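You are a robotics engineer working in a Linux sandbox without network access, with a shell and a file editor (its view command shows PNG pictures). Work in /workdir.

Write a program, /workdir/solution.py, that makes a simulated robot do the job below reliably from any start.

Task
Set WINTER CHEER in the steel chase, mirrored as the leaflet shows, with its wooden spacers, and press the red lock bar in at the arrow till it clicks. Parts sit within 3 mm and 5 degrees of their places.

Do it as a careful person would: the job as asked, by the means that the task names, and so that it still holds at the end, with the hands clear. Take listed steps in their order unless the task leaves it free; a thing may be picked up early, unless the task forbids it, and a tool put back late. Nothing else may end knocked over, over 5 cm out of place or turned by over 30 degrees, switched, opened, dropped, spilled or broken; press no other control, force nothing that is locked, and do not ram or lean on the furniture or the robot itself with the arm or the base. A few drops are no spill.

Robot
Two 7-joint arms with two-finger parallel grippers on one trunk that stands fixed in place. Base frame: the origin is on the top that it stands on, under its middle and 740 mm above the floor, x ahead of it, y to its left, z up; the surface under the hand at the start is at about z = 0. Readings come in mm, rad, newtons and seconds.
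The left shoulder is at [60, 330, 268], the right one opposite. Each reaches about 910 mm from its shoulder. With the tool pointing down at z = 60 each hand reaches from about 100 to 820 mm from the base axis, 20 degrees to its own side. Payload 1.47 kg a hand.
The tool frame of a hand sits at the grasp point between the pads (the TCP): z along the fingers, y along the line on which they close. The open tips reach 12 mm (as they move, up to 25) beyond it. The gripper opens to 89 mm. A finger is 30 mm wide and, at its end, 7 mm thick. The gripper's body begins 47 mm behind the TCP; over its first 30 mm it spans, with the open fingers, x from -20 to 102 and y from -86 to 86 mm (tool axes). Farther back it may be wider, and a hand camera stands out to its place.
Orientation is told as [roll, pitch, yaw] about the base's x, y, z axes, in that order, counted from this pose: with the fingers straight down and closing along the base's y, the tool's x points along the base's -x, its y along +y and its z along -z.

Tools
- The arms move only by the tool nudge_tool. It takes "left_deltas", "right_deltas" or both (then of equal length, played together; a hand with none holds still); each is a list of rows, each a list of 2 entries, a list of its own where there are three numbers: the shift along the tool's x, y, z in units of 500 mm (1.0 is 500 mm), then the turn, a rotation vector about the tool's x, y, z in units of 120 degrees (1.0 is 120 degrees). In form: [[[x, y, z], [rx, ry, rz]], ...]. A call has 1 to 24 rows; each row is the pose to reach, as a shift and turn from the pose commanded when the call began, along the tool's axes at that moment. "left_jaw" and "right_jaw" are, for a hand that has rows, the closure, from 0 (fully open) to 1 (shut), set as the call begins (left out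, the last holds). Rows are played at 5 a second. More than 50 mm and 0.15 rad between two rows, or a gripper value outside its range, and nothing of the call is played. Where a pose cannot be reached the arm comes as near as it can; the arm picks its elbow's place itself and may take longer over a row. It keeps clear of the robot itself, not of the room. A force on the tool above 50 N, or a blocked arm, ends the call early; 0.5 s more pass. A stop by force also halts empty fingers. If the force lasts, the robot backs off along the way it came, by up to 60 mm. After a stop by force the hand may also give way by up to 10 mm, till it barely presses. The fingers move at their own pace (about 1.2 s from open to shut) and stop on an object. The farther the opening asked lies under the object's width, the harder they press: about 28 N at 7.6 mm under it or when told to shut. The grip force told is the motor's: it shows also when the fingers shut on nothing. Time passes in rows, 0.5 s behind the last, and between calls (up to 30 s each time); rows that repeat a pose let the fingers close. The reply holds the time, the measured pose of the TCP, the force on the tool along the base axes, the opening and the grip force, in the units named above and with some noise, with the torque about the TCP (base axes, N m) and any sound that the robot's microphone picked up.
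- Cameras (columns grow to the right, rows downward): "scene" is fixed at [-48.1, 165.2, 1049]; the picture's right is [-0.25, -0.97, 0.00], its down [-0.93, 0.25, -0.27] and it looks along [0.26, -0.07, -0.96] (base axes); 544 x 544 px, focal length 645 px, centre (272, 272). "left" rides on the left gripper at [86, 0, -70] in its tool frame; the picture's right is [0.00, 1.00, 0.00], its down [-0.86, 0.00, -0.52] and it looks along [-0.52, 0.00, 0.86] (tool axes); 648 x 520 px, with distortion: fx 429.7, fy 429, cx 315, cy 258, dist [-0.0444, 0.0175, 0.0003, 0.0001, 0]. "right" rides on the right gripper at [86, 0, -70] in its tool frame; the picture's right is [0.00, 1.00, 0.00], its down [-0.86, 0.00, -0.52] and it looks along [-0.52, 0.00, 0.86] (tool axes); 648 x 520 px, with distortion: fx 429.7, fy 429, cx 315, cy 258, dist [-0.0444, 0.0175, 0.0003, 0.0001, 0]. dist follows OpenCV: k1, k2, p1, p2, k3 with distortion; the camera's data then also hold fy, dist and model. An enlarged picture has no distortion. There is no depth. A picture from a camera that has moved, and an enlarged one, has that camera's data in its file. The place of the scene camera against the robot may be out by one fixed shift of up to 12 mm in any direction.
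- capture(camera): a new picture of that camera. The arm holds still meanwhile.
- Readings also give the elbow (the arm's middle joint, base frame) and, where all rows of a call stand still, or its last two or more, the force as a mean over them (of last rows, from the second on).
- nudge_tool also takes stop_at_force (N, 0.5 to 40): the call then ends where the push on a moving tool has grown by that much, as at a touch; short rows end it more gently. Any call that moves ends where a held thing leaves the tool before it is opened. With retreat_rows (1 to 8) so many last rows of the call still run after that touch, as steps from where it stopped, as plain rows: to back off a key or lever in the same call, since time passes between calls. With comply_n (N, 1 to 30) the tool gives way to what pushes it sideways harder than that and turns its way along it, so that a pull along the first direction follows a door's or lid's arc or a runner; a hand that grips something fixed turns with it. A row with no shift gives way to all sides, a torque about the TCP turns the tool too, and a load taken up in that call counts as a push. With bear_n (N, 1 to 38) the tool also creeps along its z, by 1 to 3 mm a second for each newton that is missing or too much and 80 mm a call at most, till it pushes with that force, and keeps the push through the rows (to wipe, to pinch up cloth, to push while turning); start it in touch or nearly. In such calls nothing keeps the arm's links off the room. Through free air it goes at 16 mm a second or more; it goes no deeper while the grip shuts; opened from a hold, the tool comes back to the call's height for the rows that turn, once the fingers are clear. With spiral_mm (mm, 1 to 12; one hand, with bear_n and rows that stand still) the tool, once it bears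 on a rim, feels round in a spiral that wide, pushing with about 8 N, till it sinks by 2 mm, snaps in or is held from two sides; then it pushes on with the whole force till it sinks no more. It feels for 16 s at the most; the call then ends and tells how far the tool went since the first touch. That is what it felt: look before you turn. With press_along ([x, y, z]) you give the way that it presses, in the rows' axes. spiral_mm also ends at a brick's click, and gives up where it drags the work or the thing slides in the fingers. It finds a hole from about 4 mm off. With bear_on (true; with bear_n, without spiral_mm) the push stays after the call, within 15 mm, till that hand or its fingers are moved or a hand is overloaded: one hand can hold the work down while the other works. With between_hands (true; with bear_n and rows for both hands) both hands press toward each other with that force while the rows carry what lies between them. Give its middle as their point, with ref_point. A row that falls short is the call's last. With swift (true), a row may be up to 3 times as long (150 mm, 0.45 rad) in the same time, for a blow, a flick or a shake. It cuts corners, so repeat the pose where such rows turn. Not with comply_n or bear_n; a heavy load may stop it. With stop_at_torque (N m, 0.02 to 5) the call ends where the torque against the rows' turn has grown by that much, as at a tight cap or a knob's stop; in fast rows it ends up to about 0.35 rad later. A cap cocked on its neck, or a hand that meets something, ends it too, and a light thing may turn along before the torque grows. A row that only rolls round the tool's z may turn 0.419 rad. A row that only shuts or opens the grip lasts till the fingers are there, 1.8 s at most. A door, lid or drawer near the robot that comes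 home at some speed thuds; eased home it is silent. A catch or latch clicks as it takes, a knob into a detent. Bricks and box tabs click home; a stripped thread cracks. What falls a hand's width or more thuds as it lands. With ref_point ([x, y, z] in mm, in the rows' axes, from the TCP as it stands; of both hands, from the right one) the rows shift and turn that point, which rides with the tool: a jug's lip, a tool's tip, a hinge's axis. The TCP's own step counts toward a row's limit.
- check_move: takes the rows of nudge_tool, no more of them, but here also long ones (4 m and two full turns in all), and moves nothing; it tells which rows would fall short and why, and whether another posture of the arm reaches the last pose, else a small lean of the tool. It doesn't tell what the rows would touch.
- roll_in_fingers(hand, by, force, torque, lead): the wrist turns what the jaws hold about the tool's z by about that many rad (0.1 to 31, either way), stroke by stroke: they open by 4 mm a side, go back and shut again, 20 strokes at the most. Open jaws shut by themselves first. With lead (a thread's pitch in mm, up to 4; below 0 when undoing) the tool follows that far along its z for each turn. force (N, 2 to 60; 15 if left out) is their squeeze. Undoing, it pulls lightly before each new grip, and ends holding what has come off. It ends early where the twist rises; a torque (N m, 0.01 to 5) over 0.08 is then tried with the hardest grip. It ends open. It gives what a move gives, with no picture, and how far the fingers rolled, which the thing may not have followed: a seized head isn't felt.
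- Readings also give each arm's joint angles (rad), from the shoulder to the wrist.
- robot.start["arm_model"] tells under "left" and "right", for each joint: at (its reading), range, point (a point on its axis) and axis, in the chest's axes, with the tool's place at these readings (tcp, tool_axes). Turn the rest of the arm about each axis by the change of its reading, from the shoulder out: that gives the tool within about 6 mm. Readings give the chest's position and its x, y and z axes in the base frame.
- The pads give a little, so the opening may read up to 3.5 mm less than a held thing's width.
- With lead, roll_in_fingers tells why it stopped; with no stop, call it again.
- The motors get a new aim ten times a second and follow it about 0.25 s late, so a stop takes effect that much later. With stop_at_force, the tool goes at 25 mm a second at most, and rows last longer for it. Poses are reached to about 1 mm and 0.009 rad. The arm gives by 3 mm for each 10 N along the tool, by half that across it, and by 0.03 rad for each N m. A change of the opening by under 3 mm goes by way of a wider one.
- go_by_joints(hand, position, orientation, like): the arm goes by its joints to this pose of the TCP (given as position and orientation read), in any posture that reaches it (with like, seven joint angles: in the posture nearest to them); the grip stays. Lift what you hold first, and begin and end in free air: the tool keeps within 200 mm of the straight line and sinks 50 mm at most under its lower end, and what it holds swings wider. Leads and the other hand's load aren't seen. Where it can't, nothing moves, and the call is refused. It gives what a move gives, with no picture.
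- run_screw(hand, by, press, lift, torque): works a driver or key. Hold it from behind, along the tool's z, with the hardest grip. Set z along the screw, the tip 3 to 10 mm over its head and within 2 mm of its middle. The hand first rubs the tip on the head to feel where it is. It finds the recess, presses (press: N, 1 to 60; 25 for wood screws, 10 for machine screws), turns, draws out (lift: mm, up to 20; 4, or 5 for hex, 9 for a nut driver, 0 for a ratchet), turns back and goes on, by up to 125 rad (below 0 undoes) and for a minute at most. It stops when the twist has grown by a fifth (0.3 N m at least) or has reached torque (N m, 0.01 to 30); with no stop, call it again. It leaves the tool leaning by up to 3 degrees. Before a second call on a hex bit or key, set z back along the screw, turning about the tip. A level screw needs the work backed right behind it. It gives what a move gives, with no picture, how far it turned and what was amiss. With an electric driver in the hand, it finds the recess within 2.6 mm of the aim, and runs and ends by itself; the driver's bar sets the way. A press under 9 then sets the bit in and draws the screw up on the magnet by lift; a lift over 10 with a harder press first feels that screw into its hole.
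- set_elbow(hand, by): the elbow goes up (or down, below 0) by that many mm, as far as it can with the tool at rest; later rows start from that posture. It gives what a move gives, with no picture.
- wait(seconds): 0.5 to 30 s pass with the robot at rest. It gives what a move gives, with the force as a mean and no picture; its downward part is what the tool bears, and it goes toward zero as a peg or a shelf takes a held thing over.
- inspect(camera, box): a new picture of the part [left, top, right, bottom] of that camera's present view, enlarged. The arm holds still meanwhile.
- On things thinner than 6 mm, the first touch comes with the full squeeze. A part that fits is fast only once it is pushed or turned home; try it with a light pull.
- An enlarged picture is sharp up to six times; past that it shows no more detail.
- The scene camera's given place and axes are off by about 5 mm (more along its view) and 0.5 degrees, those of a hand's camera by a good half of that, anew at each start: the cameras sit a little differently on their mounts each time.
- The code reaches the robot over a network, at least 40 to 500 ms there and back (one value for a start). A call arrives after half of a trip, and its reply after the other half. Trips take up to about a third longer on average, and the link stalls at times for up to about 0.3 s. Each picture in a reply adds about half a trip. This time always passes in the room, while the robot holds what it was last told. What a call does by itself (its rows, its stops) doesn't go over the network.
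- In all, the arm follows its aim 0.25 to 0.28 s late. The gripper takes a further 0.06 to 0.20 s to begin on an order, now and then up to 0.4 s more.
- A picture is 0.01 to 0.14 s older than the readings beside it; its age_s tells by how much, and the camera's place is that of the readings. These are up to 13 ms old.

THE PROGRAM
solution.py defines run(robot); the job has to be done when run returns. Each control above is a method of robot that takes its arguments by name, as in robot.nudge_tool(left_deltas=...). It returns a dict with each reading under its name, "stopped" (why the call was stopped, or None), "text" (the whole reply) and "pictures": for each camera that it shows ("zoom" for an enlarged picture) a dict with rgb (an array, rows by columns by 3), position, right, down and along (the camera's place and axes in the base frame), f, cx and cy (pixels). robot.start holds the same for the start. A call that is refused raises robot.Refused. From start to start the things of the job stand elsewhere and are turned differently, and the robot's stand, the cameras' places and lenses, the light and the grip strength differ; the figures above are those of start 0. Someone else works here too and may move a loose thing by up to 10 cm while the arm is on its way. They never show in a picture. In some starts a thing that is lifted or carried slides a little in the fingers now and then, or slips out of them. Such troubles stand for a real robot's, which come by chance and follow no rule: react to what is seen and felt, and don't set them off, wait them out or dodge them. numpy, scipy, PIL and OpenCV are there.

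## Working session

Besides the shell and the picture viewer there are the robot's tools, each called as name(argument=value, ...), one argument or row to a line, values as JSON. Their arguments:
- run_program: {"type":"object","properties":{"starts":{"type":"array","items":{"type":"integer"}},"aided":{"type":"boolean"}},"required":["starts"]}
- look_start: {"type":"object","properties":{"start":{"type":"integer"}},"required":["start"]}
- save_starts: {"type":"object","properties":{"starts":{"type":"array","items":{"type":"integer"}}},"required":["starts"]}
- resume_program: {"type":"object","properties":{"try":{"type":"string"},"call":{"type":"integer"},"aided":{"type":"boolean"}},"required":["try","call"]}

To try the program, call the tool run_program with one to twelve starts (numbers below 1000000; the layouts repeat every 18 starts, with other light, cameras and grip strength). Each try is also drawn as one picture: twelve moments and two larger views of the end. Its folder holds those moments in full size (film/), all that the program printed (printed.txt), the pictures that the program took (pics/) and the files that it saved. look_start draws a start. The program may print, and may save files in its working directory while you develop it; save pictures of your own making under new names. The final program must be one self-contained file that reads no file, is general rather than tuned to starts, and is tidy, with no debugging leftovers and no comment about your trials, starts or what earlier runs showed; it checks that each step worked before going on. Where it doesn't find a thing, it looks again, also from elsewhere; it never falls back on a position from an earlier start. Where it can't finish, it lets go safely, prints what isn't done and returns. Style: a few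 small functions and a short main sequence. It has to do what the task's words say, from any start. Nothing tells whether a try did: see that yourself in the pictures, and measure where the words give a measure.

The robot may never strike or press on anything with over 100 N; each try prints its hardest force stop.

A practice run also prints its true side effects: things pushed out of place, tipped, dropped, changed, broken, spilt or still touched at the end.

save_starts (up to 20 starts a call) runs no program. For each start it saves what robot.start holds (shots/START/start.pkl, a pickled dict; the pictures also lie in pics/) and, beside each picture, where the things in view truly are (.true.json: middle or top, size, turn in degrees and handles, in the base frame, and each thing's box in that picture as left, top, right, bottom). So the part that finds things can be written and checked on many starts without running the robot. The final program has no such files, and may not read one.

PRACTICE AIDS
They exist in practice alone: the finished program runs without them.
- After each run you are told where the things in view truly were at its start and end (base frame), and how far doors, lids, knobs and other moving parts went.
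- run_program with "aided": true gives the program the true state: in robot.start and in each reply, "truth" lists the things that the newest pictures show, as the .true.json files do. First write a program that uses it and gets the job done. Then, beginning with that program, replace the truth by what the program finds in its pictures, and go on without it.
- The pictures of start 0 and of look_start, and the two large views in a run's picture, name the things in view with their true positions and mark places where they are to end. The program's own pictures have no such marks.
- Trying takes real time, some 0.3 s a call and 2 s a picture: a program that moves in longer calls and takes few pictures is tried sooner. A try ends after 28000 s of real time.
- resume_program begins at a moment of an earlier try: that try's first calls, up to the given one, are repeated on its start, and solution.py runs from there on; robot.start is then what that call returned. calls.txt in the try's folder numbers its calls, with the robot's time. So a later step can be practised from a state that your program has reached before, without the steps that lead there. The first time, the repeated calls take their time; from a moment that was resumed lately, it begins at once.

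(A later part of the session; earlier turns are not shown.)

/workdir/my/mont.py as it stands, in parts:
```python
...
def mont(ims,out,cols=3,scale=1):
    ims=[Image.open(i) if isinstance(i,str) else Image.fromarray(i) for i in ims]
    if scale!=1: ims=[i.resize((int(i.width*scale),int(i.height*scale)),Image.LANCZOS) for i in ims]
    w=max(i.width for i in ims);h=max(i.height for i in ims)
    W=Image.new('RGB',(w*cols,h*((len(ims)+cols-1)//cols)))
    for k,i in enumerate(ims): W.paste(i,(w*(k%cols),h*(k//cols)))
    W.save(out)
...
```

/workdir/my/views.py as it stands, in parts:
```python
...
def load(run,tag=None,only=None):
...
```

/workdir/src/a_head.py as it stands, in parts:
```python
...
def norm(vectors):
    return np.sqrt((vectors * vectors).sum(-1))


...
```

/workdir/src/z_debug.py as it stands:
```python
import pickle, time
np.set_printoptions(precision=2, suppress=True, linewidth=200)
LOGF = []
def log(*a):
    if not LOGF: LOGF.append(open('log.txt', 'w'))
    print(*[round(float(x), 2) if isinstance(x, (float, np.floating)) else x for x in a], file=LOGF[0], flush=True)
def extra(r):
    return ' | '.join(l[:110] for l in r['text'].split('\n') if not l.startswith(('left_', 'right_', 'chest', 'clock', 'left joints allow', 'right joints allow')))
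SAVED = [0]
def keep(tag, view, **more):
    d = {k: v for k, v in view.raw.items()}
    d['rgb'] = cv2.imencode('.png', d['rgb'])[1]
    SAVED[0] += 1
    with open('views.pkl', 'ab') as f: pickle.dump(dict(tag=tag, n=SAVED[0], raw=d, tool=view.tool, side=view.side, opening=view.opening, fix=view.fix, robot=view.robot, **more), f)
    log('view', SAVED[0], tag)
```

```bash
cd /workdir; cat my/views.py my/geo.py my/mont.py my/fake.py my/tab.py; cat src/x_shapes.py; cat my/t7.py
```

```text
import sys,pickle,cv2,numpy as np,types
sys.path.insert(0,'/workdir')
import solution as S
def load(run,tag=None,only=None):
    out=[]
    with open(f'/workdir/runs/{run}/views.pkl','rb') as f:
        while True:
            try: d=pickle.load(f)
            except EOFError: break
            if tag and not d['tag'].startswith(tag): continue
            if only and d['n'] not in only: continue
            d['raw']['rgb']=cv2.imdecode(d['raw']['rgb'],1)
            n=len(d['robot'])//2
            arm=types.SimpleNamespace(side=d['side'],camera_fix=(d['fix'] if np.ndim(d['fix'])==1 else np.zeros(7)),tool=d['tool'],opening=d['opening'],spheres=lambda:d['robot'][:n],other=types.SimpleNamespace(spheres=lambda:d['robot'][n:]))
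            v=S.View(d['raw'],arm); v.d=d; out.append(v)
    return out
def draw(v,parts,k=1,reach=None):
    im=cv2.resize(v.rgb,None,fx=k,fy=k,interpolation=cv2.INTER_CUBIC)
    for p in parts:
        w=p.shape.edge_weights(S.apply(S.inv(p.pose),v.eye)); P=S.apply(p.pose,p.shape.edges[:,0]); u=(v.pixels(P)+.5)*k-.5
        for x,ok in zip(u,(w>0)&v.shows(P)):
            if ok: cv2.circle(im,tuple(np.int32(x*16)),14,(0,255,0),-1,cv2.LINE_AA,4)
    return im
def pp(p): return f"{p.shape.name} {np.round(p.pose[:3,3],2)} rpy {np.round(S.Rotation.from_matrix(p.pose[:3,:3]).as_euler('xyz',degrees=True),2)} like {p.likeness:.2f} sup {p.support:.2f}"
import numpy as np, cv2, pickle, json
def project(c,P):
    P=np.asarray(P,float)-c['position']
    z=P@c['along']; x=P@c['right']/z; y=P@c['down']/z
    if 'dist' in c:
        k1,k2,p1,p2,k3=c['dist']; r=x*x+y*y; g=1+k1*r+k2*r*r+k3*r**3
        x,y=x*g+2*p1*x*y+p2*(r+2*x*x), y*g+p1*(r+2*y*y)+2*p2*x*y
    u=np.stack([c['cx']+c['f']*x,c['cy']+c.get('fy',c['f'])*y],-1)
    u[z<=0]=-1e4
    return u
def top(c,x0,x1,y0,y1,z,s):
    X,Y=np.meshgrid(np.arange(x1,x0,-1/s),np.arange(y1,y0,-1/s),indexing='ij')
    u=project(c,np.stack([X,Y,X*0+z],-1)).astype(np.float32)-0.5
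    return cv2.remap(c['rgb'],u[...,0],u[...,1],cv2.INTER_CUBIC)
def truth(s):
    T={}
    for c in ('scene','left','right'):
        for t in json.load(open(f'/workdir/shots/{s}/pics/000_{c}.true.json'))['things']:
            T[(t['name'],tuple(t['centre']))]=t
    return list(T.values())
def start(s): return pickle.load(open(f'/workdir/shots/{s}/start.pkl','rb'))
import sys
from PIL import Image
def mont(ims,out,cols=3,scale=1):
    ims=[Image.open(i) if isinstance(i,str) else Image.fromarray(i) for i in ims]
    if scale!=1: ims=[i.resize((int(i.width*scale),int(i.height*scale)),Image.LANCZOS) for i in ims]
    w=max(i.width for i in ims);h=max(i.height for i in ims)
    W=Image.new('RGB',(w*cols,h*((len(ims)+cols-1)//cols)))
    for k,i in enumerate(ims): W.paste(i,(w*(k%cols),h*(k//cols)))
    W.save(out)
if __name__=='__main__': mont(sys.argv[4:],sys.argv[1],int(sys.argv[2]),float(sys.argv[3]))
import sys,os; sys.path.insert(0,'/workdir'); sys.path.insert(0,'/workdir/my')
import solution as S, numpy as np, geo
from scipy.spatial.transform import Rotation
class Fake:
    class Refused(Exception): pass
    def __init__(s,k): s.start=geo.start(k); s.r=dict(s.start)
    def go_by_joints(s,hand,position,orientation,like):
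        s.r=dict(s.r); s.r[hand+'_position']=position; s.r[hand+'_orientation']=orientation; s.r[hand+'_joint angles']=like; return s.r
    def capture(s,camera): return s.start
if __name__=='__main__':
    os.chdir('/tmp')
    for side in ('left','right'):
        q=np.array([.3,-.5,.4,2,.3,1,.52]); T=S.link_poses(side,q)[6]; Q=S.postures(side,T)
        print(len(Q),abs(S.link_poses(side,Q)[6]-T).max(),abs(Q-q).max(1).min())
    for k in range(18):
        print(k,end=' '); S.log('start',k); S.run(Fake(k))
import json,pickle,numpy as np
for s in range(18):
    T={}
    for c in ('scene','left','right'):
        for t in json.load(open(f'shots/{s}/pics/000_{c}.true.json'))['things']:
            T[(t['name'],tuple(t['centre']))]=t
    d=pickle.load(open(f'shots/{s}/start.pkl','rb'))
    print(s,len(T),'L',d['left_position'],d['left_orientation'],'R',d['right_position'],d['right_orientation'],'chest',d['chest position'], 'f',d['pictures']['left']['f'],d['pictures']['right']['f'],d['pictures']['left']['rgb'].shape,d['pictures']['scene']['f'])
    print('   ',' '.join(f"{t['name'].replace('letter ','').replace(' block','')}({t['centre'][0]:.0f},{t['centre'][1]:.0f},{t['yaw']:.0f}{',t%d'%t['tilt'] if t['tilt'] else ''})" for t in T.values()))
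def aim(arms, p, dist, leans, yaws, ray=(0, 0, 1)):
    best = None
    for arm, lean, yaw in itertools.product(arms, leans, yaws):
        cam = turn(Z, yaw) @ turn(Y, lean) @ DOWN @ CAMERA
        cam[:3, 3] = np.array(p) - dist * cam[:3, :3] @ ray / np.linalg.norm(ray)
        f = arm.best_posture([cam @ inv(CAMERA)], FULL_OPENING, like=arm.joints * .5 + PARKED * .5)
        if f and (best is None or f[0] < best[0]): best = f[0], arm, f[1]
    if best is None: print('no view', p, yaws); return
    best[1].travel(best[2]); best[1].nudge(np.zeros(6), rest=1)
    return best[1]
def zoom(arm, p, half, tag):
    l = apply(inv(arm.tool @ CAMERA), p); u = l[:2] / l[2] * FOCAL + CENTRE; h = max(half / l[2] * FOCAL, 44)
    keep(tag, arm.picture([u[0] - h * 1.24, u[1] - h, u[0] + h * 1.24, u[1] + h]), p=p)
def run(robot):
    room = Room(wall=shift(y=-485), leaflet=shift(480, 48), leaflet_half=215, mat=shift(310, 46))
    L, R = arms = Arm(robot, 'left', room), Arm(robot, 'right', room)
    L.other, R.other = R, L
    Y8 = np.arange(8) * np.pi / 4
    for arm, items in ((R, dict(W=(525, -276), F=(388, -112), M=(228, -170), C=(278, -240), R=(182, -235), I=(201, -108), N=(324, -310), T=(109, -36))),
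                       (L, dict(H=(417, 124), E=(340, 206), U=(222, 320), spacer=(414, 51), lock=(347, 353), bar=(365, 44), chase=(262, 40)))):
        for k, p in items.items():
            p = np.r_[p, 20]
            half = dict(lock=62, bar=85, chase=110).get(k, 33)
            for d in (230, 400) if half > 33 or k == 'H' else (300,):
                try:
                    if aim([arm], p, d, [0.543], Y8): zoom(arm, p, half, 'top ' + k)
                except Trouble as e: print(k, e)
        p = np.array([262, 133, 16.]) if arm is L else np.array([278, -240, 23.])
        for yaw, lean, d in ((-.5, 0, 160), (-1.5, 0, 160), (-1.5, .4, 250), (-2.5, 0, 160), (3, -.25, 200), (2, 0, 160), (2, 0, 300), (1.2, .3, 170)):
            try:
                if aim([arm], p, d, [lean], [yaw]): zoom(arm, p, 45, 'cal'); keep('calwide', arm.picture())
            except Trouble as e: print(yaw, e)
        keep('fingers', arm.picture([70, 130, 560, 520]))
        arm.set_opening(50); keep('fingers', arm.picture([170, 240, 460, 470])); arm.set_opening(89)
from views import *; from mont import mont
V=load('007_start3'); ims=[]; FIX={}
for side,mk in (('right',lambda:S.Part(S.LETTERS['C'],S.flat(278,-240,0,np.radians(4)))),('left',lambda:S.Part(S.CHASE,S.flat(262,40,0,-np.pi/2)))):
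  for mode in ('told','tool'):
    W=[v for v in load('007_start3') if v.side==side and v.d['tag'] in('cal','top C','top chase')]
    if mode=='told':
        for v in W: v.tool[:3,3]=v.raw['position']-v.tool[:3,:3]@[86,0,-70]
    p=mk(); fix,q=S.calibrate(W,[p]); print(side,mode,fix*[1,1,1,1e3,1e3,1e3,100],q,pp(p)); FIX[side]=fix
    print(np.array([S.untwist(S.inv(p.pose)@S.fit(v,p).pose)*[1,1,1,1e3,1e3,1e3] for v in W])[:,[0,1,2,5]].T)
  ims+=[draw(v,[S.fit(v,p)]) for v in W[2:9:3]]
pickle.dump(FIX,open('FIX3.pkl','wb'))
mont(ims,'a.png',3,.9)
```

```bash
cd /workdir; python3 my/tab.py | cut -c1-520; cat shots/3/pics/000_scene.true.json | head -c 2500
```

```text
0 16 L [366.5, 282.4, 319.5] [0.0, 0.0, 0.0] R [387.3, -57.6, 291.3] [0.0, 0.0, 0.0] chest [0.0, -0.0, 268.1] f 429.7 429.7 (520, 648, 3) 645.0
    steel chase(321,1,-89) w(443,-65,94) i(86,188,178) n(79,-113,-92) t(193,-28,134,t1) e(104,48,87) r(364,-199,58) spacing(201,149,85,t3) c(428,-214,-97) h(193,210,82) e(449,381,70) e(312,-317,76) r(469,237,-2) spacing(183,-142,77) spacing bar(329,143,-179) lock bar(378,269,-21)
1 16 L [421.3, 191.7, 309.0] [0.0, 0.0, 0.0] R [432.9, -163.3, 283.1] [0.0, 0.0, 0.0] chest [0.0, 0.0, 267.8] f 429.7 429.7 (520, 648, 3) 613.0
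    steel chase(274,-6,-91) w(387,-276,-81) i(174,151,142) n(159,-29,85,t4) t(149,-113,-130,t3) e(502,243,37) r(278,-197,170) spacing(145,41,-135) c(77,-91,-83) h(437,64,-47) e(399,288,67) e(157,-286,61,t4) r(91,-18,64) spacing(176,-421,107) spacing bar(403,-55,-70) lock bar(338,187,129)
2 16 L [403.6, 226.4, 276.1] [0.0, 0.0, 0.0] R [440.3, -142.2, 245.8] [0.0, 0.0, 0.0] chest [0.0, 0.1, 267.9] f 429.7 429.7 (520, 648, 3) 528.7
    steel chase(315,32,-91) w(355,-153,-80) i(521,377,-133) n(114,-51,19) t(184,119,-174) e(193,227,166) r(277,-337,-180) spacing(415,225,-36) c(200,-167,92,t3) h(465,-59,-87) e(465,294,-131) e(467,97,131) r(350,178,33) spacing(251,-284,-80) spacing bar(414,45,-91) lock bar(374,326,131)
3 16 L [418.9, 196.7, 262.2] [0.0, 0.0, 0.0] R [429.3, -172.6, 276.7] [0.0, 0.0, 0.0] chest [-0.0, 0.0, 268.0] f 429.7 429.7 (520, 648, 3) 648.4
    steel chase(262,40,-90) w(525,-276,71) i(201,-108,107) n(324,-310,-16,t3) t(109,-36,-172) e(340,206,-171) r(182,-235,-85) spacing(198,197,60) c(278,-240,4) h(417,124,29) e(481,309,-109) e(385,-258,155) r(66,119,-76) spacing(414,51,144) spacing bar(365,44,-88) lock bar(347,353,97)
4 16 L [423.4, 186.9, 311.1] [0.0, 0.0, 0.002] R [367.1, -136.1, 346.6] [0.0, 0.0, 0.0] chest [-0.1, -0.2, 268.1] f 429.7 429.7 (520, 648, 3) 747.3
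    steel chase(312,-10,-90) w(175,-66,74) i(442,-106,16) n(82,-61,-152) t(125,-152,80) e(152,8,149) r(318,-307,111) spacing(478,183,-21) c(341,-407,83) h(213,129,85,t5) e(132,62,90) e(359,-158,79) r(491,-13,4) spacing(560,-345,-85) spacing bar(427,104,-92) lock bar(378,248,-54)
5 16 L [360.7, 152.4, 339.3] [0.0, 0.0, 0.0] R [430.0, -171.1, 248.7] [0.0, 0.0, 0.002] chest [-0.2, 0.2, 267.9] f 429.7 429.7 (520, 648, 3) 745.4
    steel chase(259,-42,-96) w(441,-377,2) i(386,202,77) n(432,-155,101) t(136,-258,57) e(66,-73,-82) r(277,-251,-176) spacing(495,200,65) c(128,-66,-174) h(433,40,136) e(301,166,82) e(299,-191,71) r(136,83,-134) spacing(366,-402,-58,t4) spacing bar(369,-29,-93) lock bar(354,252,89)
6 16 L [424.9, 183.3, 285.6] [0.0, 0.0, 0.0] R [341.8, -191.3, 347.7] [0.0, 0.0, 0.0] chest [-0.0, 0.0, 268.0] f 429.7 429.7 (520, 648, 3) 532.3
    steel chase(313,11,-83) w(355,-148,163) i(110,-17,-11) n(287,-356,-3,t3) t(222,-169,134) e(495,362,67) r(386,-234,138) spacing(419,107,177) c(131,-164,-103) h(446,-33,-6) e(358,181,-32) e(481,-116,-124) r(285,213,-2) spacing(176,-238,-57) spacing bar(485,119,101) lock bar(465,254,-82)
7 16 L [561.7, 71.3, 263.5] [0.0, 0.0, 0.0] R [424.4, -388.8, 297.8] [0.0, 0.0, 0.0] chest [-0.0, 0.0, 268.3] f 429.7 429.7 (520, 648, 3) 553.4
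    steel chase(270,-60,-89) w(306,-301,132) i(412,153,51) n(61,-169,63) t(424,-169,-90) e(171,266,112) r(224,-363,-163) spacing(442,2,-70) c(435,-50,-175) h(191,83,0) e(362,83,-8) e(467,-356,127,t3) r(152,-173,-110,t3) spacing(284,-236,-66) spacing bar(386,-50,-95) lock bar(341,200,-19)
8 16 L [443.7, 131.2, 253.9] [0.0, 0.0, 0.0] R [445.5, -215.1, 260.5] [0.0, 0.0, 0.0] chest [0.2, 0.0, 268.1] f 429.7 429.7 (520, 648, 3) 631.5
    steel chase(275,-9,-89) w(321,-326,-42) i(272,212,-174) n(129,-9,52) t(183,-162,124) e(119,64,177) r(495,-356,165,t3) spacing(52,106,142) c(401,-260,111) h(444,-114,-177) e(357,286,-122) e(541,-298,84) r(534,282,-58) spacing(301,-155,-26) spacing bar(458,5,61) lock bar(327,182,-10)
9 16 L [426.4, 179.7, 248.7] [0.0, 0.0, 0.0] R [416.9, -200.9, 274.5] [0.0, 0.0, 0.0] chest [0.0, 0.0, 268.0] f 429.7 429.7 (520, 648, 3) 588.4
    steel chase(321,-23,-91) w(429,-249,80) i(488,30,56) n(194,-341,-174) t(169,-139,76) e(323,157,-88) r(264,-370,99) spacing(179,165,105) c(527,-288,45) h(434,129,-68) e(533,256,-37) e(310,-288,-97) r(405,218,-99) spacing(251,-172,94) spacing bar(426,4,-94) lock bar(392,304,-100)
10 16 L [406.9, 220.4, 293.5] [0.0, 0.0, 0.0] R [375.6, -110.9, 303.4] [0.0, 0.0, 0.0] chest [-0.2, -0.1, 267.8] f 429.7 429.7 (520, 648, 3) 624.4
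    steel chase(216,30,-91) w(51,-118,179) i(241,267,128) n(257,-136,122) t(382,41,95) e(80,237,-51) r(222,-318,49) spacing(353,216,168) c(202,190,116) h(440,287,-60) e(14,199,151) e(106,-218,-170,t5) r(100,30,-29,t3) spacing(333,-194,-94) spacing bar(324,94,-93) lock bar(246,368,-95)
11 16 L [386.6, 62.3, 289.6] [0.0, 0.0, 0.0] R [406.6, -220.6, 313.1] [0.0, 0.0, 0.0] chest [-0.1, -0.1, 268.1] f 429.7 429.7 (520, 648, 3) 697.8
    steel chase(351,3,-89) i(281,161,77) n(375,-444,-92) t(197,-294,-27) e(421,307,24) r(427,-218,-164) spacing(137,88,-27) c(284,-315,-147) h(467,-87,38) e(347,169,150) e(363,-343,-126,t5) r(127,-6,-75) spacing(152,-207,113) spacing bar(443,197,-56) lock bar(336,262,15) f(428,-167,-89)
12 16 L [381.2, 90.1, 342.7] [0.0, 0.0, 0.0] R [373.0, -274.0, 337.6] [0.0, 0.0, 0.0] chest [-0.1, 0.1, 267.9] f 429.7 429.7 (520, 648, 3) 602.7
    steel chase(303,-84,-92) w(334,-337,-99) i(370,159,-37) n(84,-89,42) t(340,-259,40) e(191,-215,37) r(528,-443,-122) spacing(417,-33,-59) c(508,-374,70,t3) h(484,46,50) e(433,120,17) e(268,-454,-22,t3) r(93,74,67) spacing(184,-284,97) spacing bar(489,-178,-82) lock bar(387,57,94)
13 16 L [367.8, 134.7, 343.6] [0.0, 0.0, 0.0] R [375.8, -110.5, 330.0] [0.0, 0.0, 0.0] chest [0.1, 0.1, 268.0] f 429.7 429.7 (520, 648, 3) 211.4
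    steel chase(221,-82,-8,t1) w(390,-253,164) i(369,-135,9) n(334,78,-176) t(486,-38,156) e(380,15,-4) r(390,-439,166) spacing(214,204,72,t5) c(313,-369,-91) h(352,223,58) e(452,207,117) e(294,-317,-80) r(472,125,-154) spacing(227,-292,-71) spacing bar(429,-10,-90) lock bar(375,288,-84)
14 16 L [551.3, 23.4, 285.0] [0.001, -0.002, 0.002] R [466.8, -438.5, 253.1] [0.0, 0.0, 0.002] chest [0.1, 0.0, 267.8] f 429.7 429.7 (520, 648, 3) 474.8
    steel chase(223,-163,-1,t1) i(297,-43,36) n(224,-25,-153) t(372,-432,138) e(429,50,-49) r(231,-454,49) spacing(365,-257,-60) c(454,-437,102,t4) h(101,-56,-103) e(183,56,79) e(427,-266,-41) r(111,29,12) spacing bar(377,-95,102) lock bar(382,124,-88) leaflet(576,-156,-88) f(378,-316,-89)
15 16 L [413.4, 208.3, 317.2] [0.0, 0.0, 0.0] R [429.7, -172.1, 242.3] [0.0, 0.0, 0.0] chest [0.1, 0.0, 268.1] f 429.7 429.7 (520, 648, 3) 615.9
    steel chase(210,-71,147,t1) w(485,-265,145) i(517,267,-46) n(411,120,104) t(487,142,11) e(396,192,-64) r(247,-292,112) spacing(466,318,-82) c(232,92,176) h(482,-18,-59) e(358,124,-7) e(211,-223,143,t4) r(201,293,117,t3) spacing(339,-292,-16) spacing bar(387,-56,-114) lock bar(389,276,-90)
16 16 L [487.7, 125.3, 287.4] [0.0, 0.0, 0.002] R [401.0, -231.1, 276.1] [0.0, 0.0, 0.0] chest [0.0, -0.1, 267.9] f 429.7 429.7 (520, 648, 3) 656.2
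    steel chase(278,-55,1,t1) w(423,-256,-149) i(202,163,101,t3) n(261,-161,-107) t(177,-256,155) e(370,311,-100) r(513,-357,44) spacing(536,193,-5) c(220,-358,132,t3) h(420,194,-95) e(367,141,48) e(429,-385,-4) r(265,58,164) spacing(175,-191,67) spacing bar(419,-3,-91) lock bar(369,263,-88)
17 16 L [456.9, 268.4, 327.2] [0.0, 0.0, 0.0] R [380.9, -91.2, 328.9] [0.0, 0.0, 0.0] chest [-0.0, 0.0, 268.1] f 429.7 429.7 (520, 648, 3) 400.5
    steel chase(250,-5,-79) w(87,-204,10) i(422,81,57) n(290,-300,66,t4) t(429,-240,-176) e(340,250,96) r(372,-173,62) spacing(405,272,-123) c(148,175,19,t3) h(273,153,139) e(115,244,-50) e(88,-133,-179) r(62,119,-120) spacing(304,-150,64) spacing bar(369,59,87) lock bar(402,348,-101)
{"time_s": 0.0, "things": [{"name": "steel chase", "centre": [262.0, 40.0, 8.0], "size": [201.0, 134.0, 16.0], "yaw": -90.0, "tilt": 0, "foot_top_z": [0.0, 16.0], "box": [176, 250, 296, 330]}, {"name": "letter w block", "centre": [525.0, -276.0, 10.0], "size": [40.0, 42.0, 23.0], "yaw": 71.0, "tilt": 0, "foot_top_z": [-2.0, 21.0], "box": [401, 151, 428, 181]}, {"name": "letter i block", "centre": [201.0, -108.0, 12.0], "size": [14.0, 42.0, 23.0], "yaw": 107.0, "tilt": 0, "foot_top_z": [0.0, 23.0], "box": [313, 314, 327, 341]}, {"name": "letter n block", "centre": [324.0, -310.0, 11.0], "size": [26.0, 42.0, 23.0], "yaw": -16.0, "tilt": 3, "foot_top_z": [-2.0, 24.0], "box": [420, 254, 449, 278]}, {"name": "letter t block", "centre": [109.0, -36.0, 10.0], "size": [24.0, 42.0, 23.0], "yaw": -172.0, "tilt": 0, "foot_top_z": [-2.0, 21.0], "box": [263, 369, 289, 387]}, {"name": "letter e block", "centre": [340.0, 206.0, 12.0], "size": [23.0, 42.0, 23.0], "yaw": -171.0, "tilt": 0, "foot_top_z": [0.0, 23.0], "box": [136, 234, 161, 252]}, {"name": "letter r block", "centre":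 [182.0, -235.0, 12.0], "size": [26.0, 42.0, 23.0], "yaw": -85.0, "tilt": 0, "foot_top_z": [0.0, 23.0], "box": [384, 329, 403, 356]}, {"name": "spacing block", "centre": [198.0, 197.0, 9.0], "size": [15.0, 42.0, 18.0], "yaw": 60.0, "tilt": 0, "foot_top_z": [0.0, 18.0], "box": [133, 307, 156, 333]}, {"name": "letter c block", "centre": [278.0, -240.0, 12.0], "size": [26.0, 42.0, 23.0], "yaw": 4.0, "tilt": 0, "foot_top_z": [0.0, 23.0], "box": [383, 280, 409, 298]}, {"name": "letter h block", "centre": [417.0, 124.0, 12.0], "size": [26.0, 42.0, 23.0], "yaw": 29.0, "tilt": 0, "foot_top_z": [0.0, 23.0], "box": [184, 194, 212, 219]}, {"name": "letter e block", "centre": [481.0, 309.0, 10.0], "size": [23.0, 42.0, 23.0], "yaw": -109.0, "tilt": 0, "foot_top_z": [-2.0, 21.0], "box": [92, 165, 112, 185]}, {"name": "letter e block", "centre": [385.0, -258.0, 12.0], "size": [23.0, 42.0, 23.0], "yaw": 155.0, "tilt": 0, "foot_top_z": [0.0, 23.0], "box": [392, 221, 420, 245]}, {"name": "letter r block", "centre": [66.0, 119.0, 10.0], "size": [26.0, 42.0, 23.0], "yaw": -76.0, "tilt": 0, "foot_top_z": [-2.0, 21.0], "box": [171, 384, 192, 414]}, {"name": "spacing block", "centre": [414.0, 51.0, 9.0], "size": [15.0, 42.0, 18.0], "yaw": 144.0, "tilt": 0, "foot_top_z": [0.0, 18.0], "box": [226, 199, 249, 222]}, {"name": "spacing bar", "centre": [365.0, 44.0, 8.0], "size": [155.0, 18.0, 15.0], "yaw": -88.0, "tilt": 0, 
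```

View /workdir/start0/pics/000_scene.png

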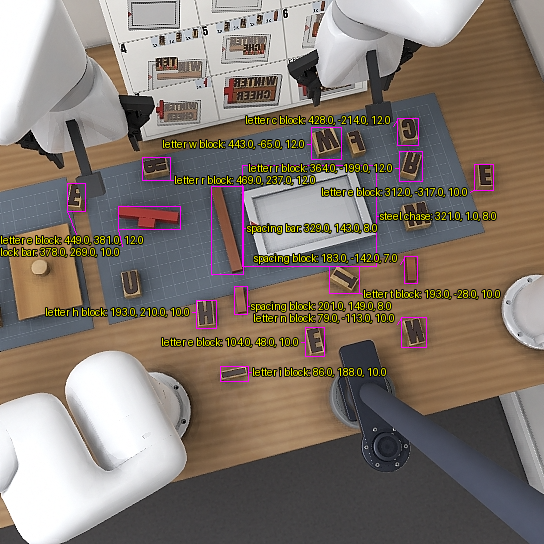

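View /workdir/my/leaf.png

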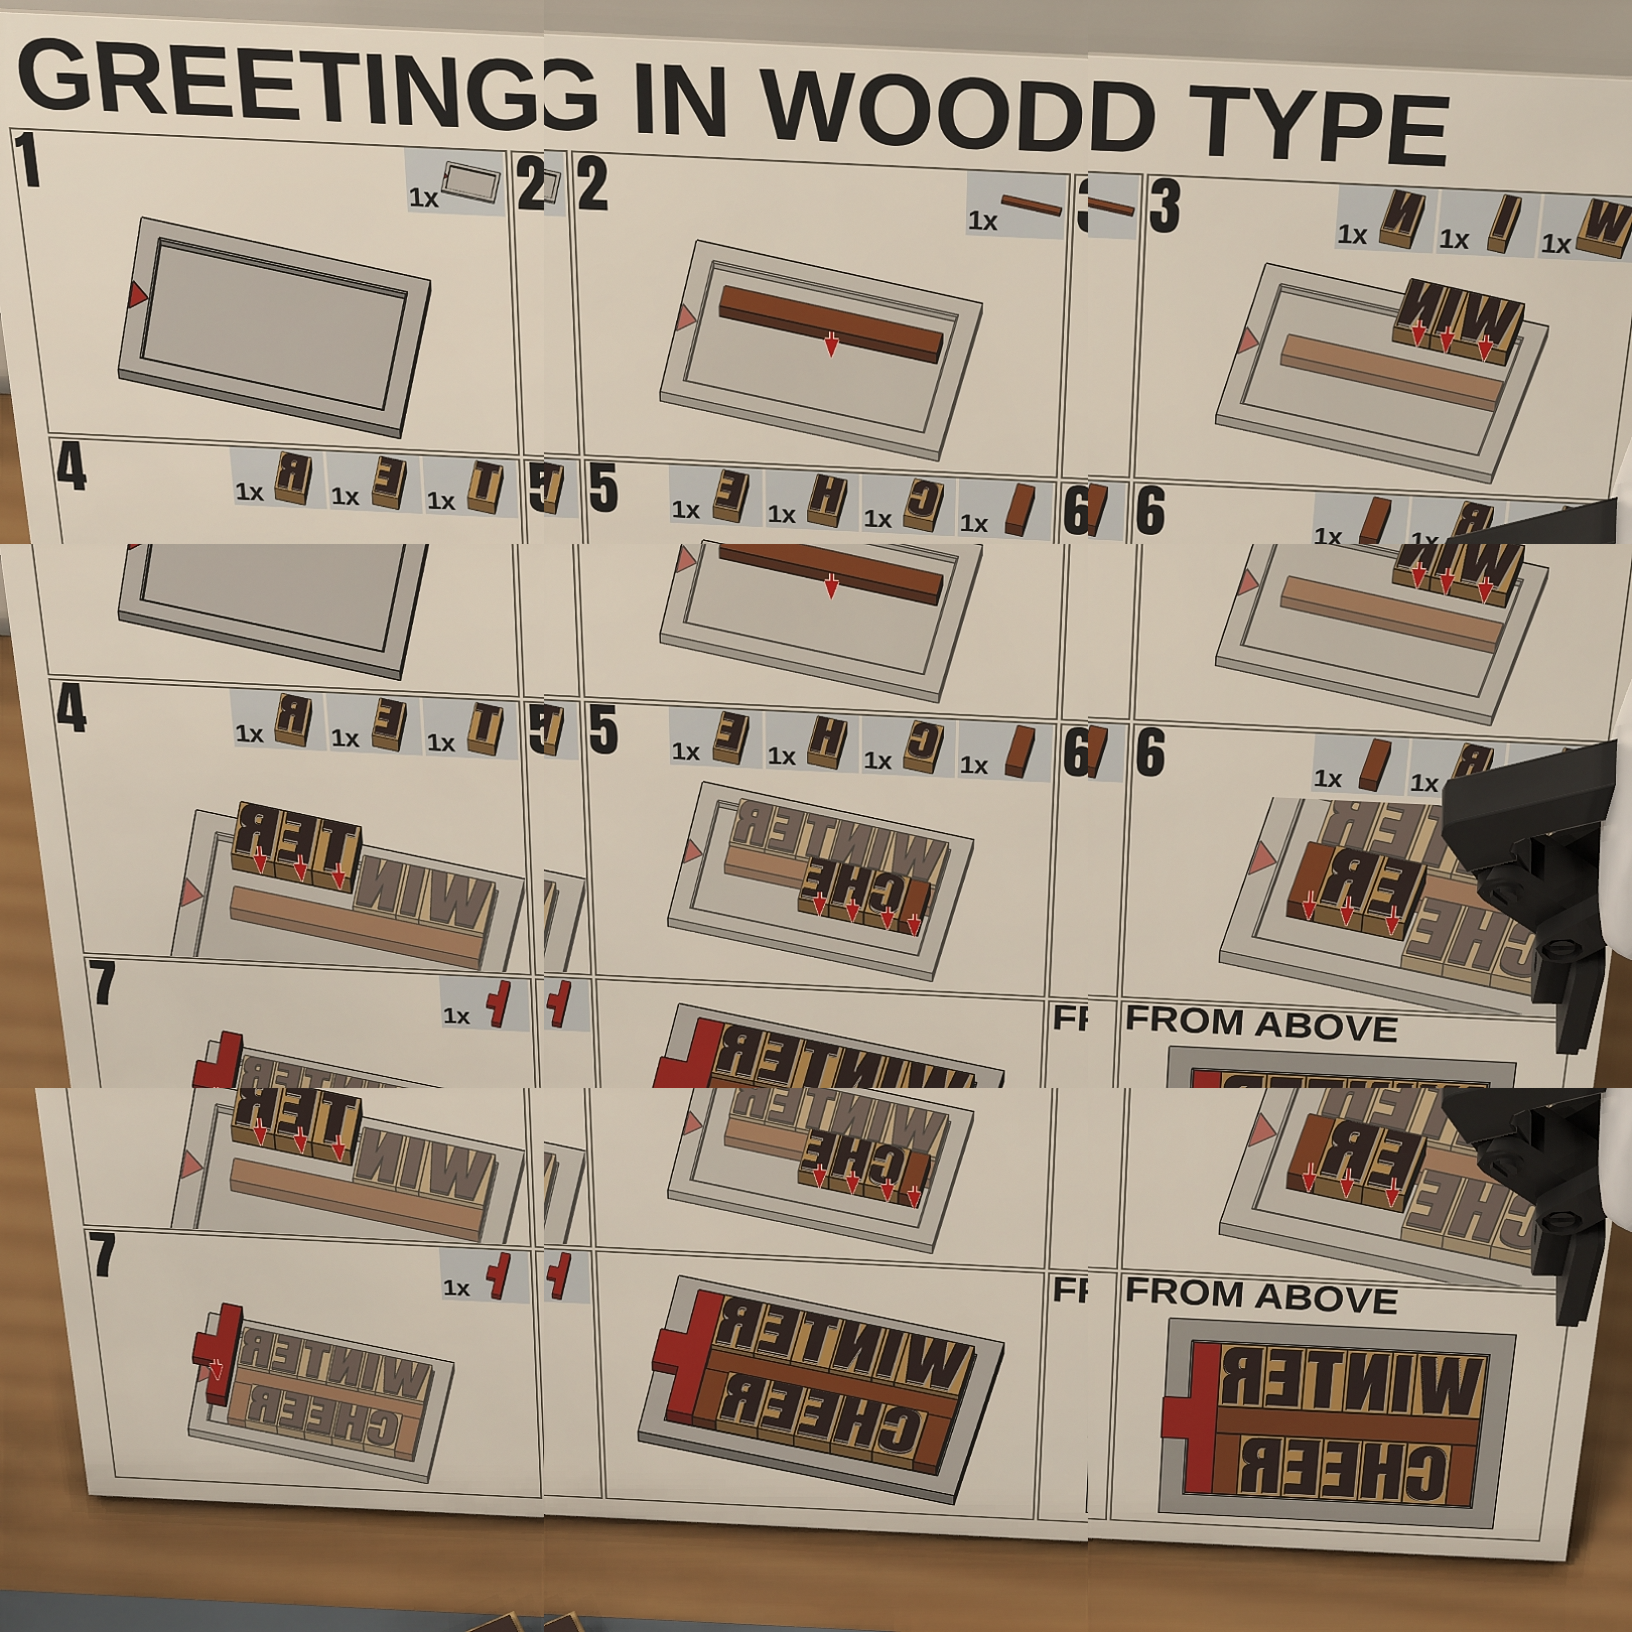

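```bash
cd /workdir/src; ./build.sh a_head.py b_shapes.py c_arm.py d_view.py z_debug.py; cd ../my; cat > t8.py <<'E'
from views import *; from mont import mont
V=load('007_start3')
for v in V: print(v.d['n'],v.d['tag'],v.side,v.rgb.shape,np.round(v.eye),np.round(v.camera[:3,2],2),round(v.focal[0]))
W=[v for v in V if v.d['tag'] in('top spacer','top lock','top bar','top chase')]
mont([v.rgb for v in W],'a.png',3,.8)
E
python3 t8.py
```

```text
1 top W right (520, 648, 3) [ 525. -276.  320.] [ 0. -0. -1.] 2368
2 top F right (520, 648, 3) [ 388. -112.  320.] [-0. -0. -1.] 2343
3 top M right (520, 648, 3) [ 227. -170.  320.] [ 0. -0. -1.] 2368
4 top C right (520, 648, 3) [ 278. -240.  320.] [ 0. -0. -1.] 2343
5 top R right (520, 648, 3) [ 182. -235.  320.] [ 0. -0. -1.] 2368
6 top I right (520, 648, 3) [ 200. -108.  320.] [ 0.  0. -1.] 2368
7 top N right (520, 648, 3) [ 324. -309.  320.] [-0. -0. -1.] 2345
8 top T right (520, 648, 3) [109. -35. 320.] [-0. -0. -1.] 2368
9 cal right (520, 648, 3) [ 205. -201.  160.] [ 0.46 -0.25 -0.86] 917
10 calwide right (520, 648, 3) [ 205. -201.  160.] [ 0.46 -0.25 -0.86] 430
11 cal right (520, 648, 3) [ 272. -157.  160.] [ 0.04 -0.52 -0.86] 917
12 calwide right (520, 648, 3) [ 272. -157.  160.] [ 0.04 -0.52 -0.86] 430
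13 cal right (520, 648, 3) [ 275. -205.  270.] [ 0.01 -0.14 -0.99] 1433
14 calwide right (520, 648, 3) [ 275. -205.  270.] [ 0.01 -0.14 -0.99] 430
15 cal right (520, 648, 3) [ 344. -191.  160.] [-0.41 -0.31 -0.86] 914
16 calwide right (520, 648, 3) [ 344. -191.  160.] [-0.41 -0.31 -0.86] 430
17 cal right (520, 648, 3) [ 419. -260.  164.] [-0.7  0.1 -0.7] 1149
18 calwide right (520, 648, 3) [ 419. -260.  164.] [-0.7  0.1 -0.7] 430
19 cal right (520, 648, 3) [ 313. -315.  160.] [-0.22  0.47 -0.86] 917
20 calwide right (520, 648, 3) [ 313. -315.  160.] [-0.22  0.47 -0.86] 430
21 cal right (520, 648, 3) [ 343. -381.  279.] [-0.21  0.47 -0.86] 1723
22 calwide right (520, 648, 3) [ 343. -381.  279.] [-0.21  0.47 -0.86] 430
23 cal right (520, 648, 3) [ 263. -278.  188.] [ 0.09  0.22 -0.97] 975
24 calwide right (520, 648, 3) [ 263. -278.  188.] [ 0.09  0.22 -0.97] 430
25 fingers right (520, 648, 3) [ 263. -278.  188.] [ 0.09  0.22 -0.97] 555
26 fingers right (520, 648, 3) [ 263. -278.  188.] [ 0.09  0.22 -0.97] 947
27 top H left (520, 648, 3) [417. 125. 250.] [ 0. -0. -1.] 1809
28 top H left (520, 648, 3) [417. 125. 420.] [-0. -0. -1.] 2528
29 top E left (520, 648, 3) [340. 206. 320.] [ 0. -0. -1.] 2343
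30 top U left (520, 648, 3) [222. 320. 320.] [ 0. -0. -1.] 2368
31 top spacer left (520, 648, 3) [414.  51. 320.] [ 0. -0. -1.] 2368
32 top lock left (520, 648, 3) [347. 353. 250.] [-0. -0. -1.] 954
33 top lock left (520, 648, 3) [347. 353. 420.] [-0.  0. -1.] 1672
34 top bar left (520, 648, 3) [365.  44. 250.] [ 0. -0. -1.] 692
35 top bar left (520, 648, 3) [365.  44. 420.] [-0.  0. -1.] 1219
36 top chase left (520, 648, 3) [262.  40. 250.] [-0.  0. -1.] 530
37 top chase left (520, 648, 3) [262.  40. 420.] [-0.  0. -1.] 933
38 cal left (520, 648, 3) [190. 173. 153.] [ 0.45 -0.25 -0.86] 914
39 calwide left (520, 648, 3) [190. 173. 153.] [ 0.45 -0.25 -0.86] 430
40 cal left (520, 648, 3) [256. 215. 153.] [ 0.04 -0.52 -0.85] 914
41 calwide left (520, 648, 3) [256. 215. 153.] [ 0.04 -0.52 -0.85] 430
42 cal left (520, 648, 3) [260. 169. 263.] [ 0.01 -0.14 -0.99] 1433
43 calwide left (520, 648, 3) [260. 169. 263.] [ 0.01 -0.14 -0.99] 430
44 cal left (520, 648, 3) [328. 183. 152.] [-0.42 -0.31 -0.86] 914
45 calwide left (520, 648, 3) [328. 183. 152.] [-0.42 -0.31 -0.86] 430
46 cal left (520, 648, 3) [403. 113. 156.] [-0.7  0.1 -0.7] 1149
47 calwide left (520, 648, 3) [403. 113. 156.] [-0.7  0.1 -0.7] 430
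48 cal left (520, 648, 3) [297.  57. 153.] [-0.22  0.47 -0.86] 917
49 calwide left (520, 648, 3) [297.  57. 153.] [-0.22  0.47 -0.86] 430
50 cal left (520, 648, 3) [327.  -8. 273.] [-0.22  0.47 -0.86] 1723
51 calwide left (520, 648, 3) [327.  -8. 273.] [-0.22  0.47 -0.86] 430
52 cal left (520, 648, 3) [247.  94. 182.] [ 0.09  0.23 -0.97] 975
53 calwide left (520, 648, 3) [247.  94. 182.] [ 0.09  0.23 -0.97] 430
54 fingers left (520, 648, 3) [247.  94. 182.] [ 0.09  0.23 -0.97] 555
55 fingers left (520, 648, 3) [247.  94. 181.] [ 0.09  0.23 -0.97] 947
```

View /workdir/my/a.png

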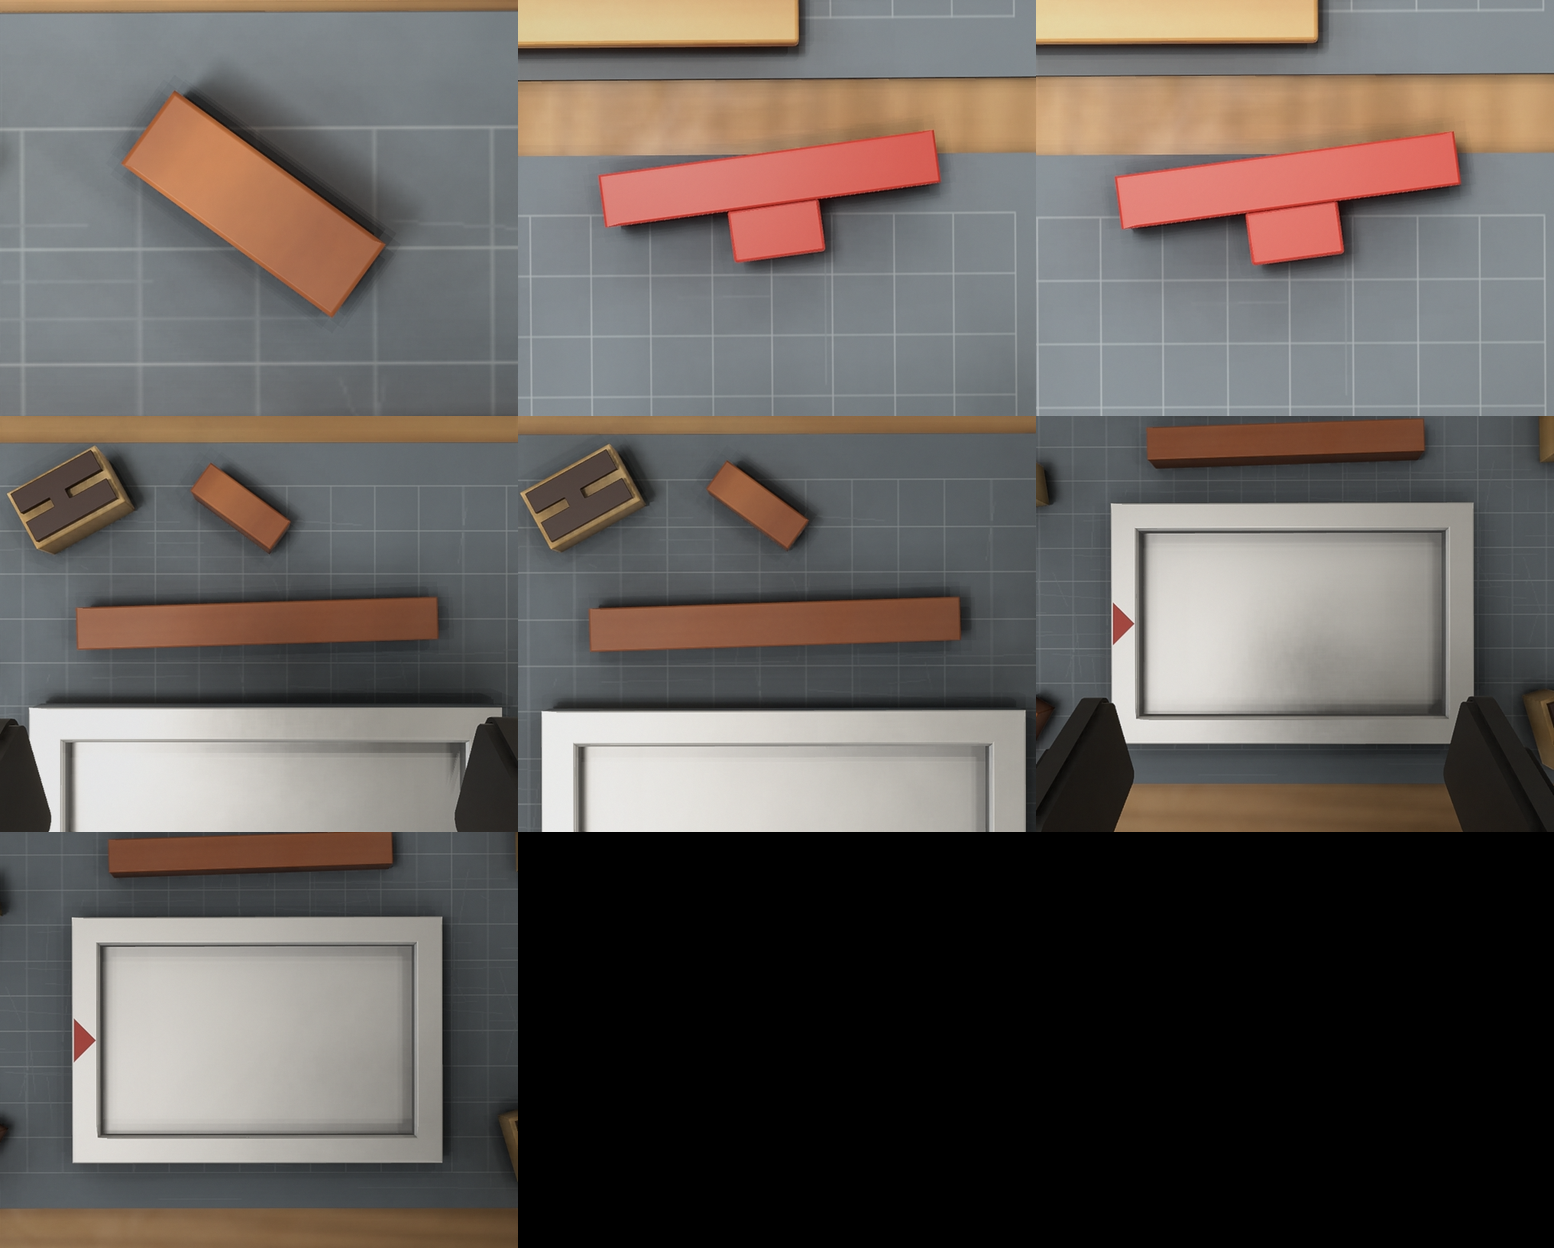

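```bash
cd /workdir/my; cat > t8.py <<'E'
from views import *; from mont import mont
np.set_printoptions(precision=2,suppress=True,linewidth=200)
V={v.d['n']:v for v in load('007_start3')}
from scipy.signal import find_peaks
def edges(prof,th=4):
    g=np.linalg.norm(prof[1:]-prof[:-1],axis=-1); p,_=find_peaks(g,height=th)
    return np.array([i+.5+(g[i+1]-g[i-1])/(2*(2*g[i]-g[i-1]-g[i+1])) for i in p]), np.array([np.sum(prof[i+1]-prof[i])/3 for i in p])
for n in (36,37):
    im=V[n].rgb.astype(float)
    for name,prof,L in (('x',im[170:190].mean(0),201),('x',im[330:350].mean(0),201),('arrow',im[259:262].mean(0),201),('y',im[:,300:330].mean(1),134),('arrowy',im[:,97:99].mean(1),134)):
        e,g=edges(prof,10); big=e[abs(g)>35]; 
        if name[0]=='x' or name=='arrow': a,b=big[(big>80)][0],big[big<560][-1]
        else: a,b=big[big>100][0],big[big<420][-1]
        k=(e>=a)&(e<=b)
        print(n,name,round(b-a,2),(e[k]-(a+b)/2)/(b-a)*L,np.round(g[k]))
mont([V[n].rgb for n in (38,42,46,48,52,55)],'a.png',3,.9)
E
python3 t8.py
```

```text
36 x 453.61 [-100.5   -87.48  -85.24  -82.22  -81.19   82.6    85.06   86.56   87.32  100.5 ] [ 84. -35. -27.  15.  20. -23.  51.  13. -31. -46.]
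36 x 453.15 [-100.5   -87.47  -86.7   -85.27  -82.45  -80.79   77.22   82.55   84.97   87.25  100.5 ] [ 70. -73. -45. -38.  21.  20.  -7.  -7.  46. -15. -65.]
36 arrow 453.46 [-100.5   -99.84  -88.25  -87.38  -86.61  -85.17  -82.38  -81.21   82.66   84.99   86.51   87.22  100.5 ] [ 74. -99.  55. -60. -28. -39.  24.  23. -16.  47.  18. -33. -63.]
36 y 300.67 [-67.   -53.59 -51.79 -50.39  48.77  50.24  51.64  53.7   67.  ] [ 54. -30. -54.  56. -14. -36.  39.  34. -53.]
36 arrowy 251.4 [-67.    -0.12  26.56  67.  ] [ 67. -69.  59. -84.]
37 x 463.14 [-100.5   -87.49  -85.33  -83.74  -81.85   78.65   83.89   85.29   87.19   99.63  100.5 ] [ 78. -53. -49.  16.  16.  -6. -34.  42. -26.  -6. -70.]
37 x 462.92 [-100.5   -87.44  -86.58  -85.39  -83.84  -83.07  -82.03   78.61   83.74   85.26   86.76   87.58  100.5 ] [ 78. -51. -47. -31.  22.  17.  18.  -6. -27.  38.  22. -20. -56.]
37 arrow 462.24 [-100.5   -88.36  -87.43  -86.66  -85.64  -83.57  -82.38   83.87   85.35   87.    100.5 ] [ 79.  70. -42. -28. -41.  20.  17. -34.  37.  23. -72.]
37 y 307.4 [-67.   -53.57 -52.89 -51.89 -51.   -45.42  45.46  49.44  50.99  51.87  52.82  53.71  67.  ] [ 54. -24. -21. -57.  74.   7.  -6. -10. -63.  51.  10.  43. -61.]
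37 arrowy 306.63 [-67.    -9.48   9.61  67.  ] [ 88. -60.  57. -66.]
```

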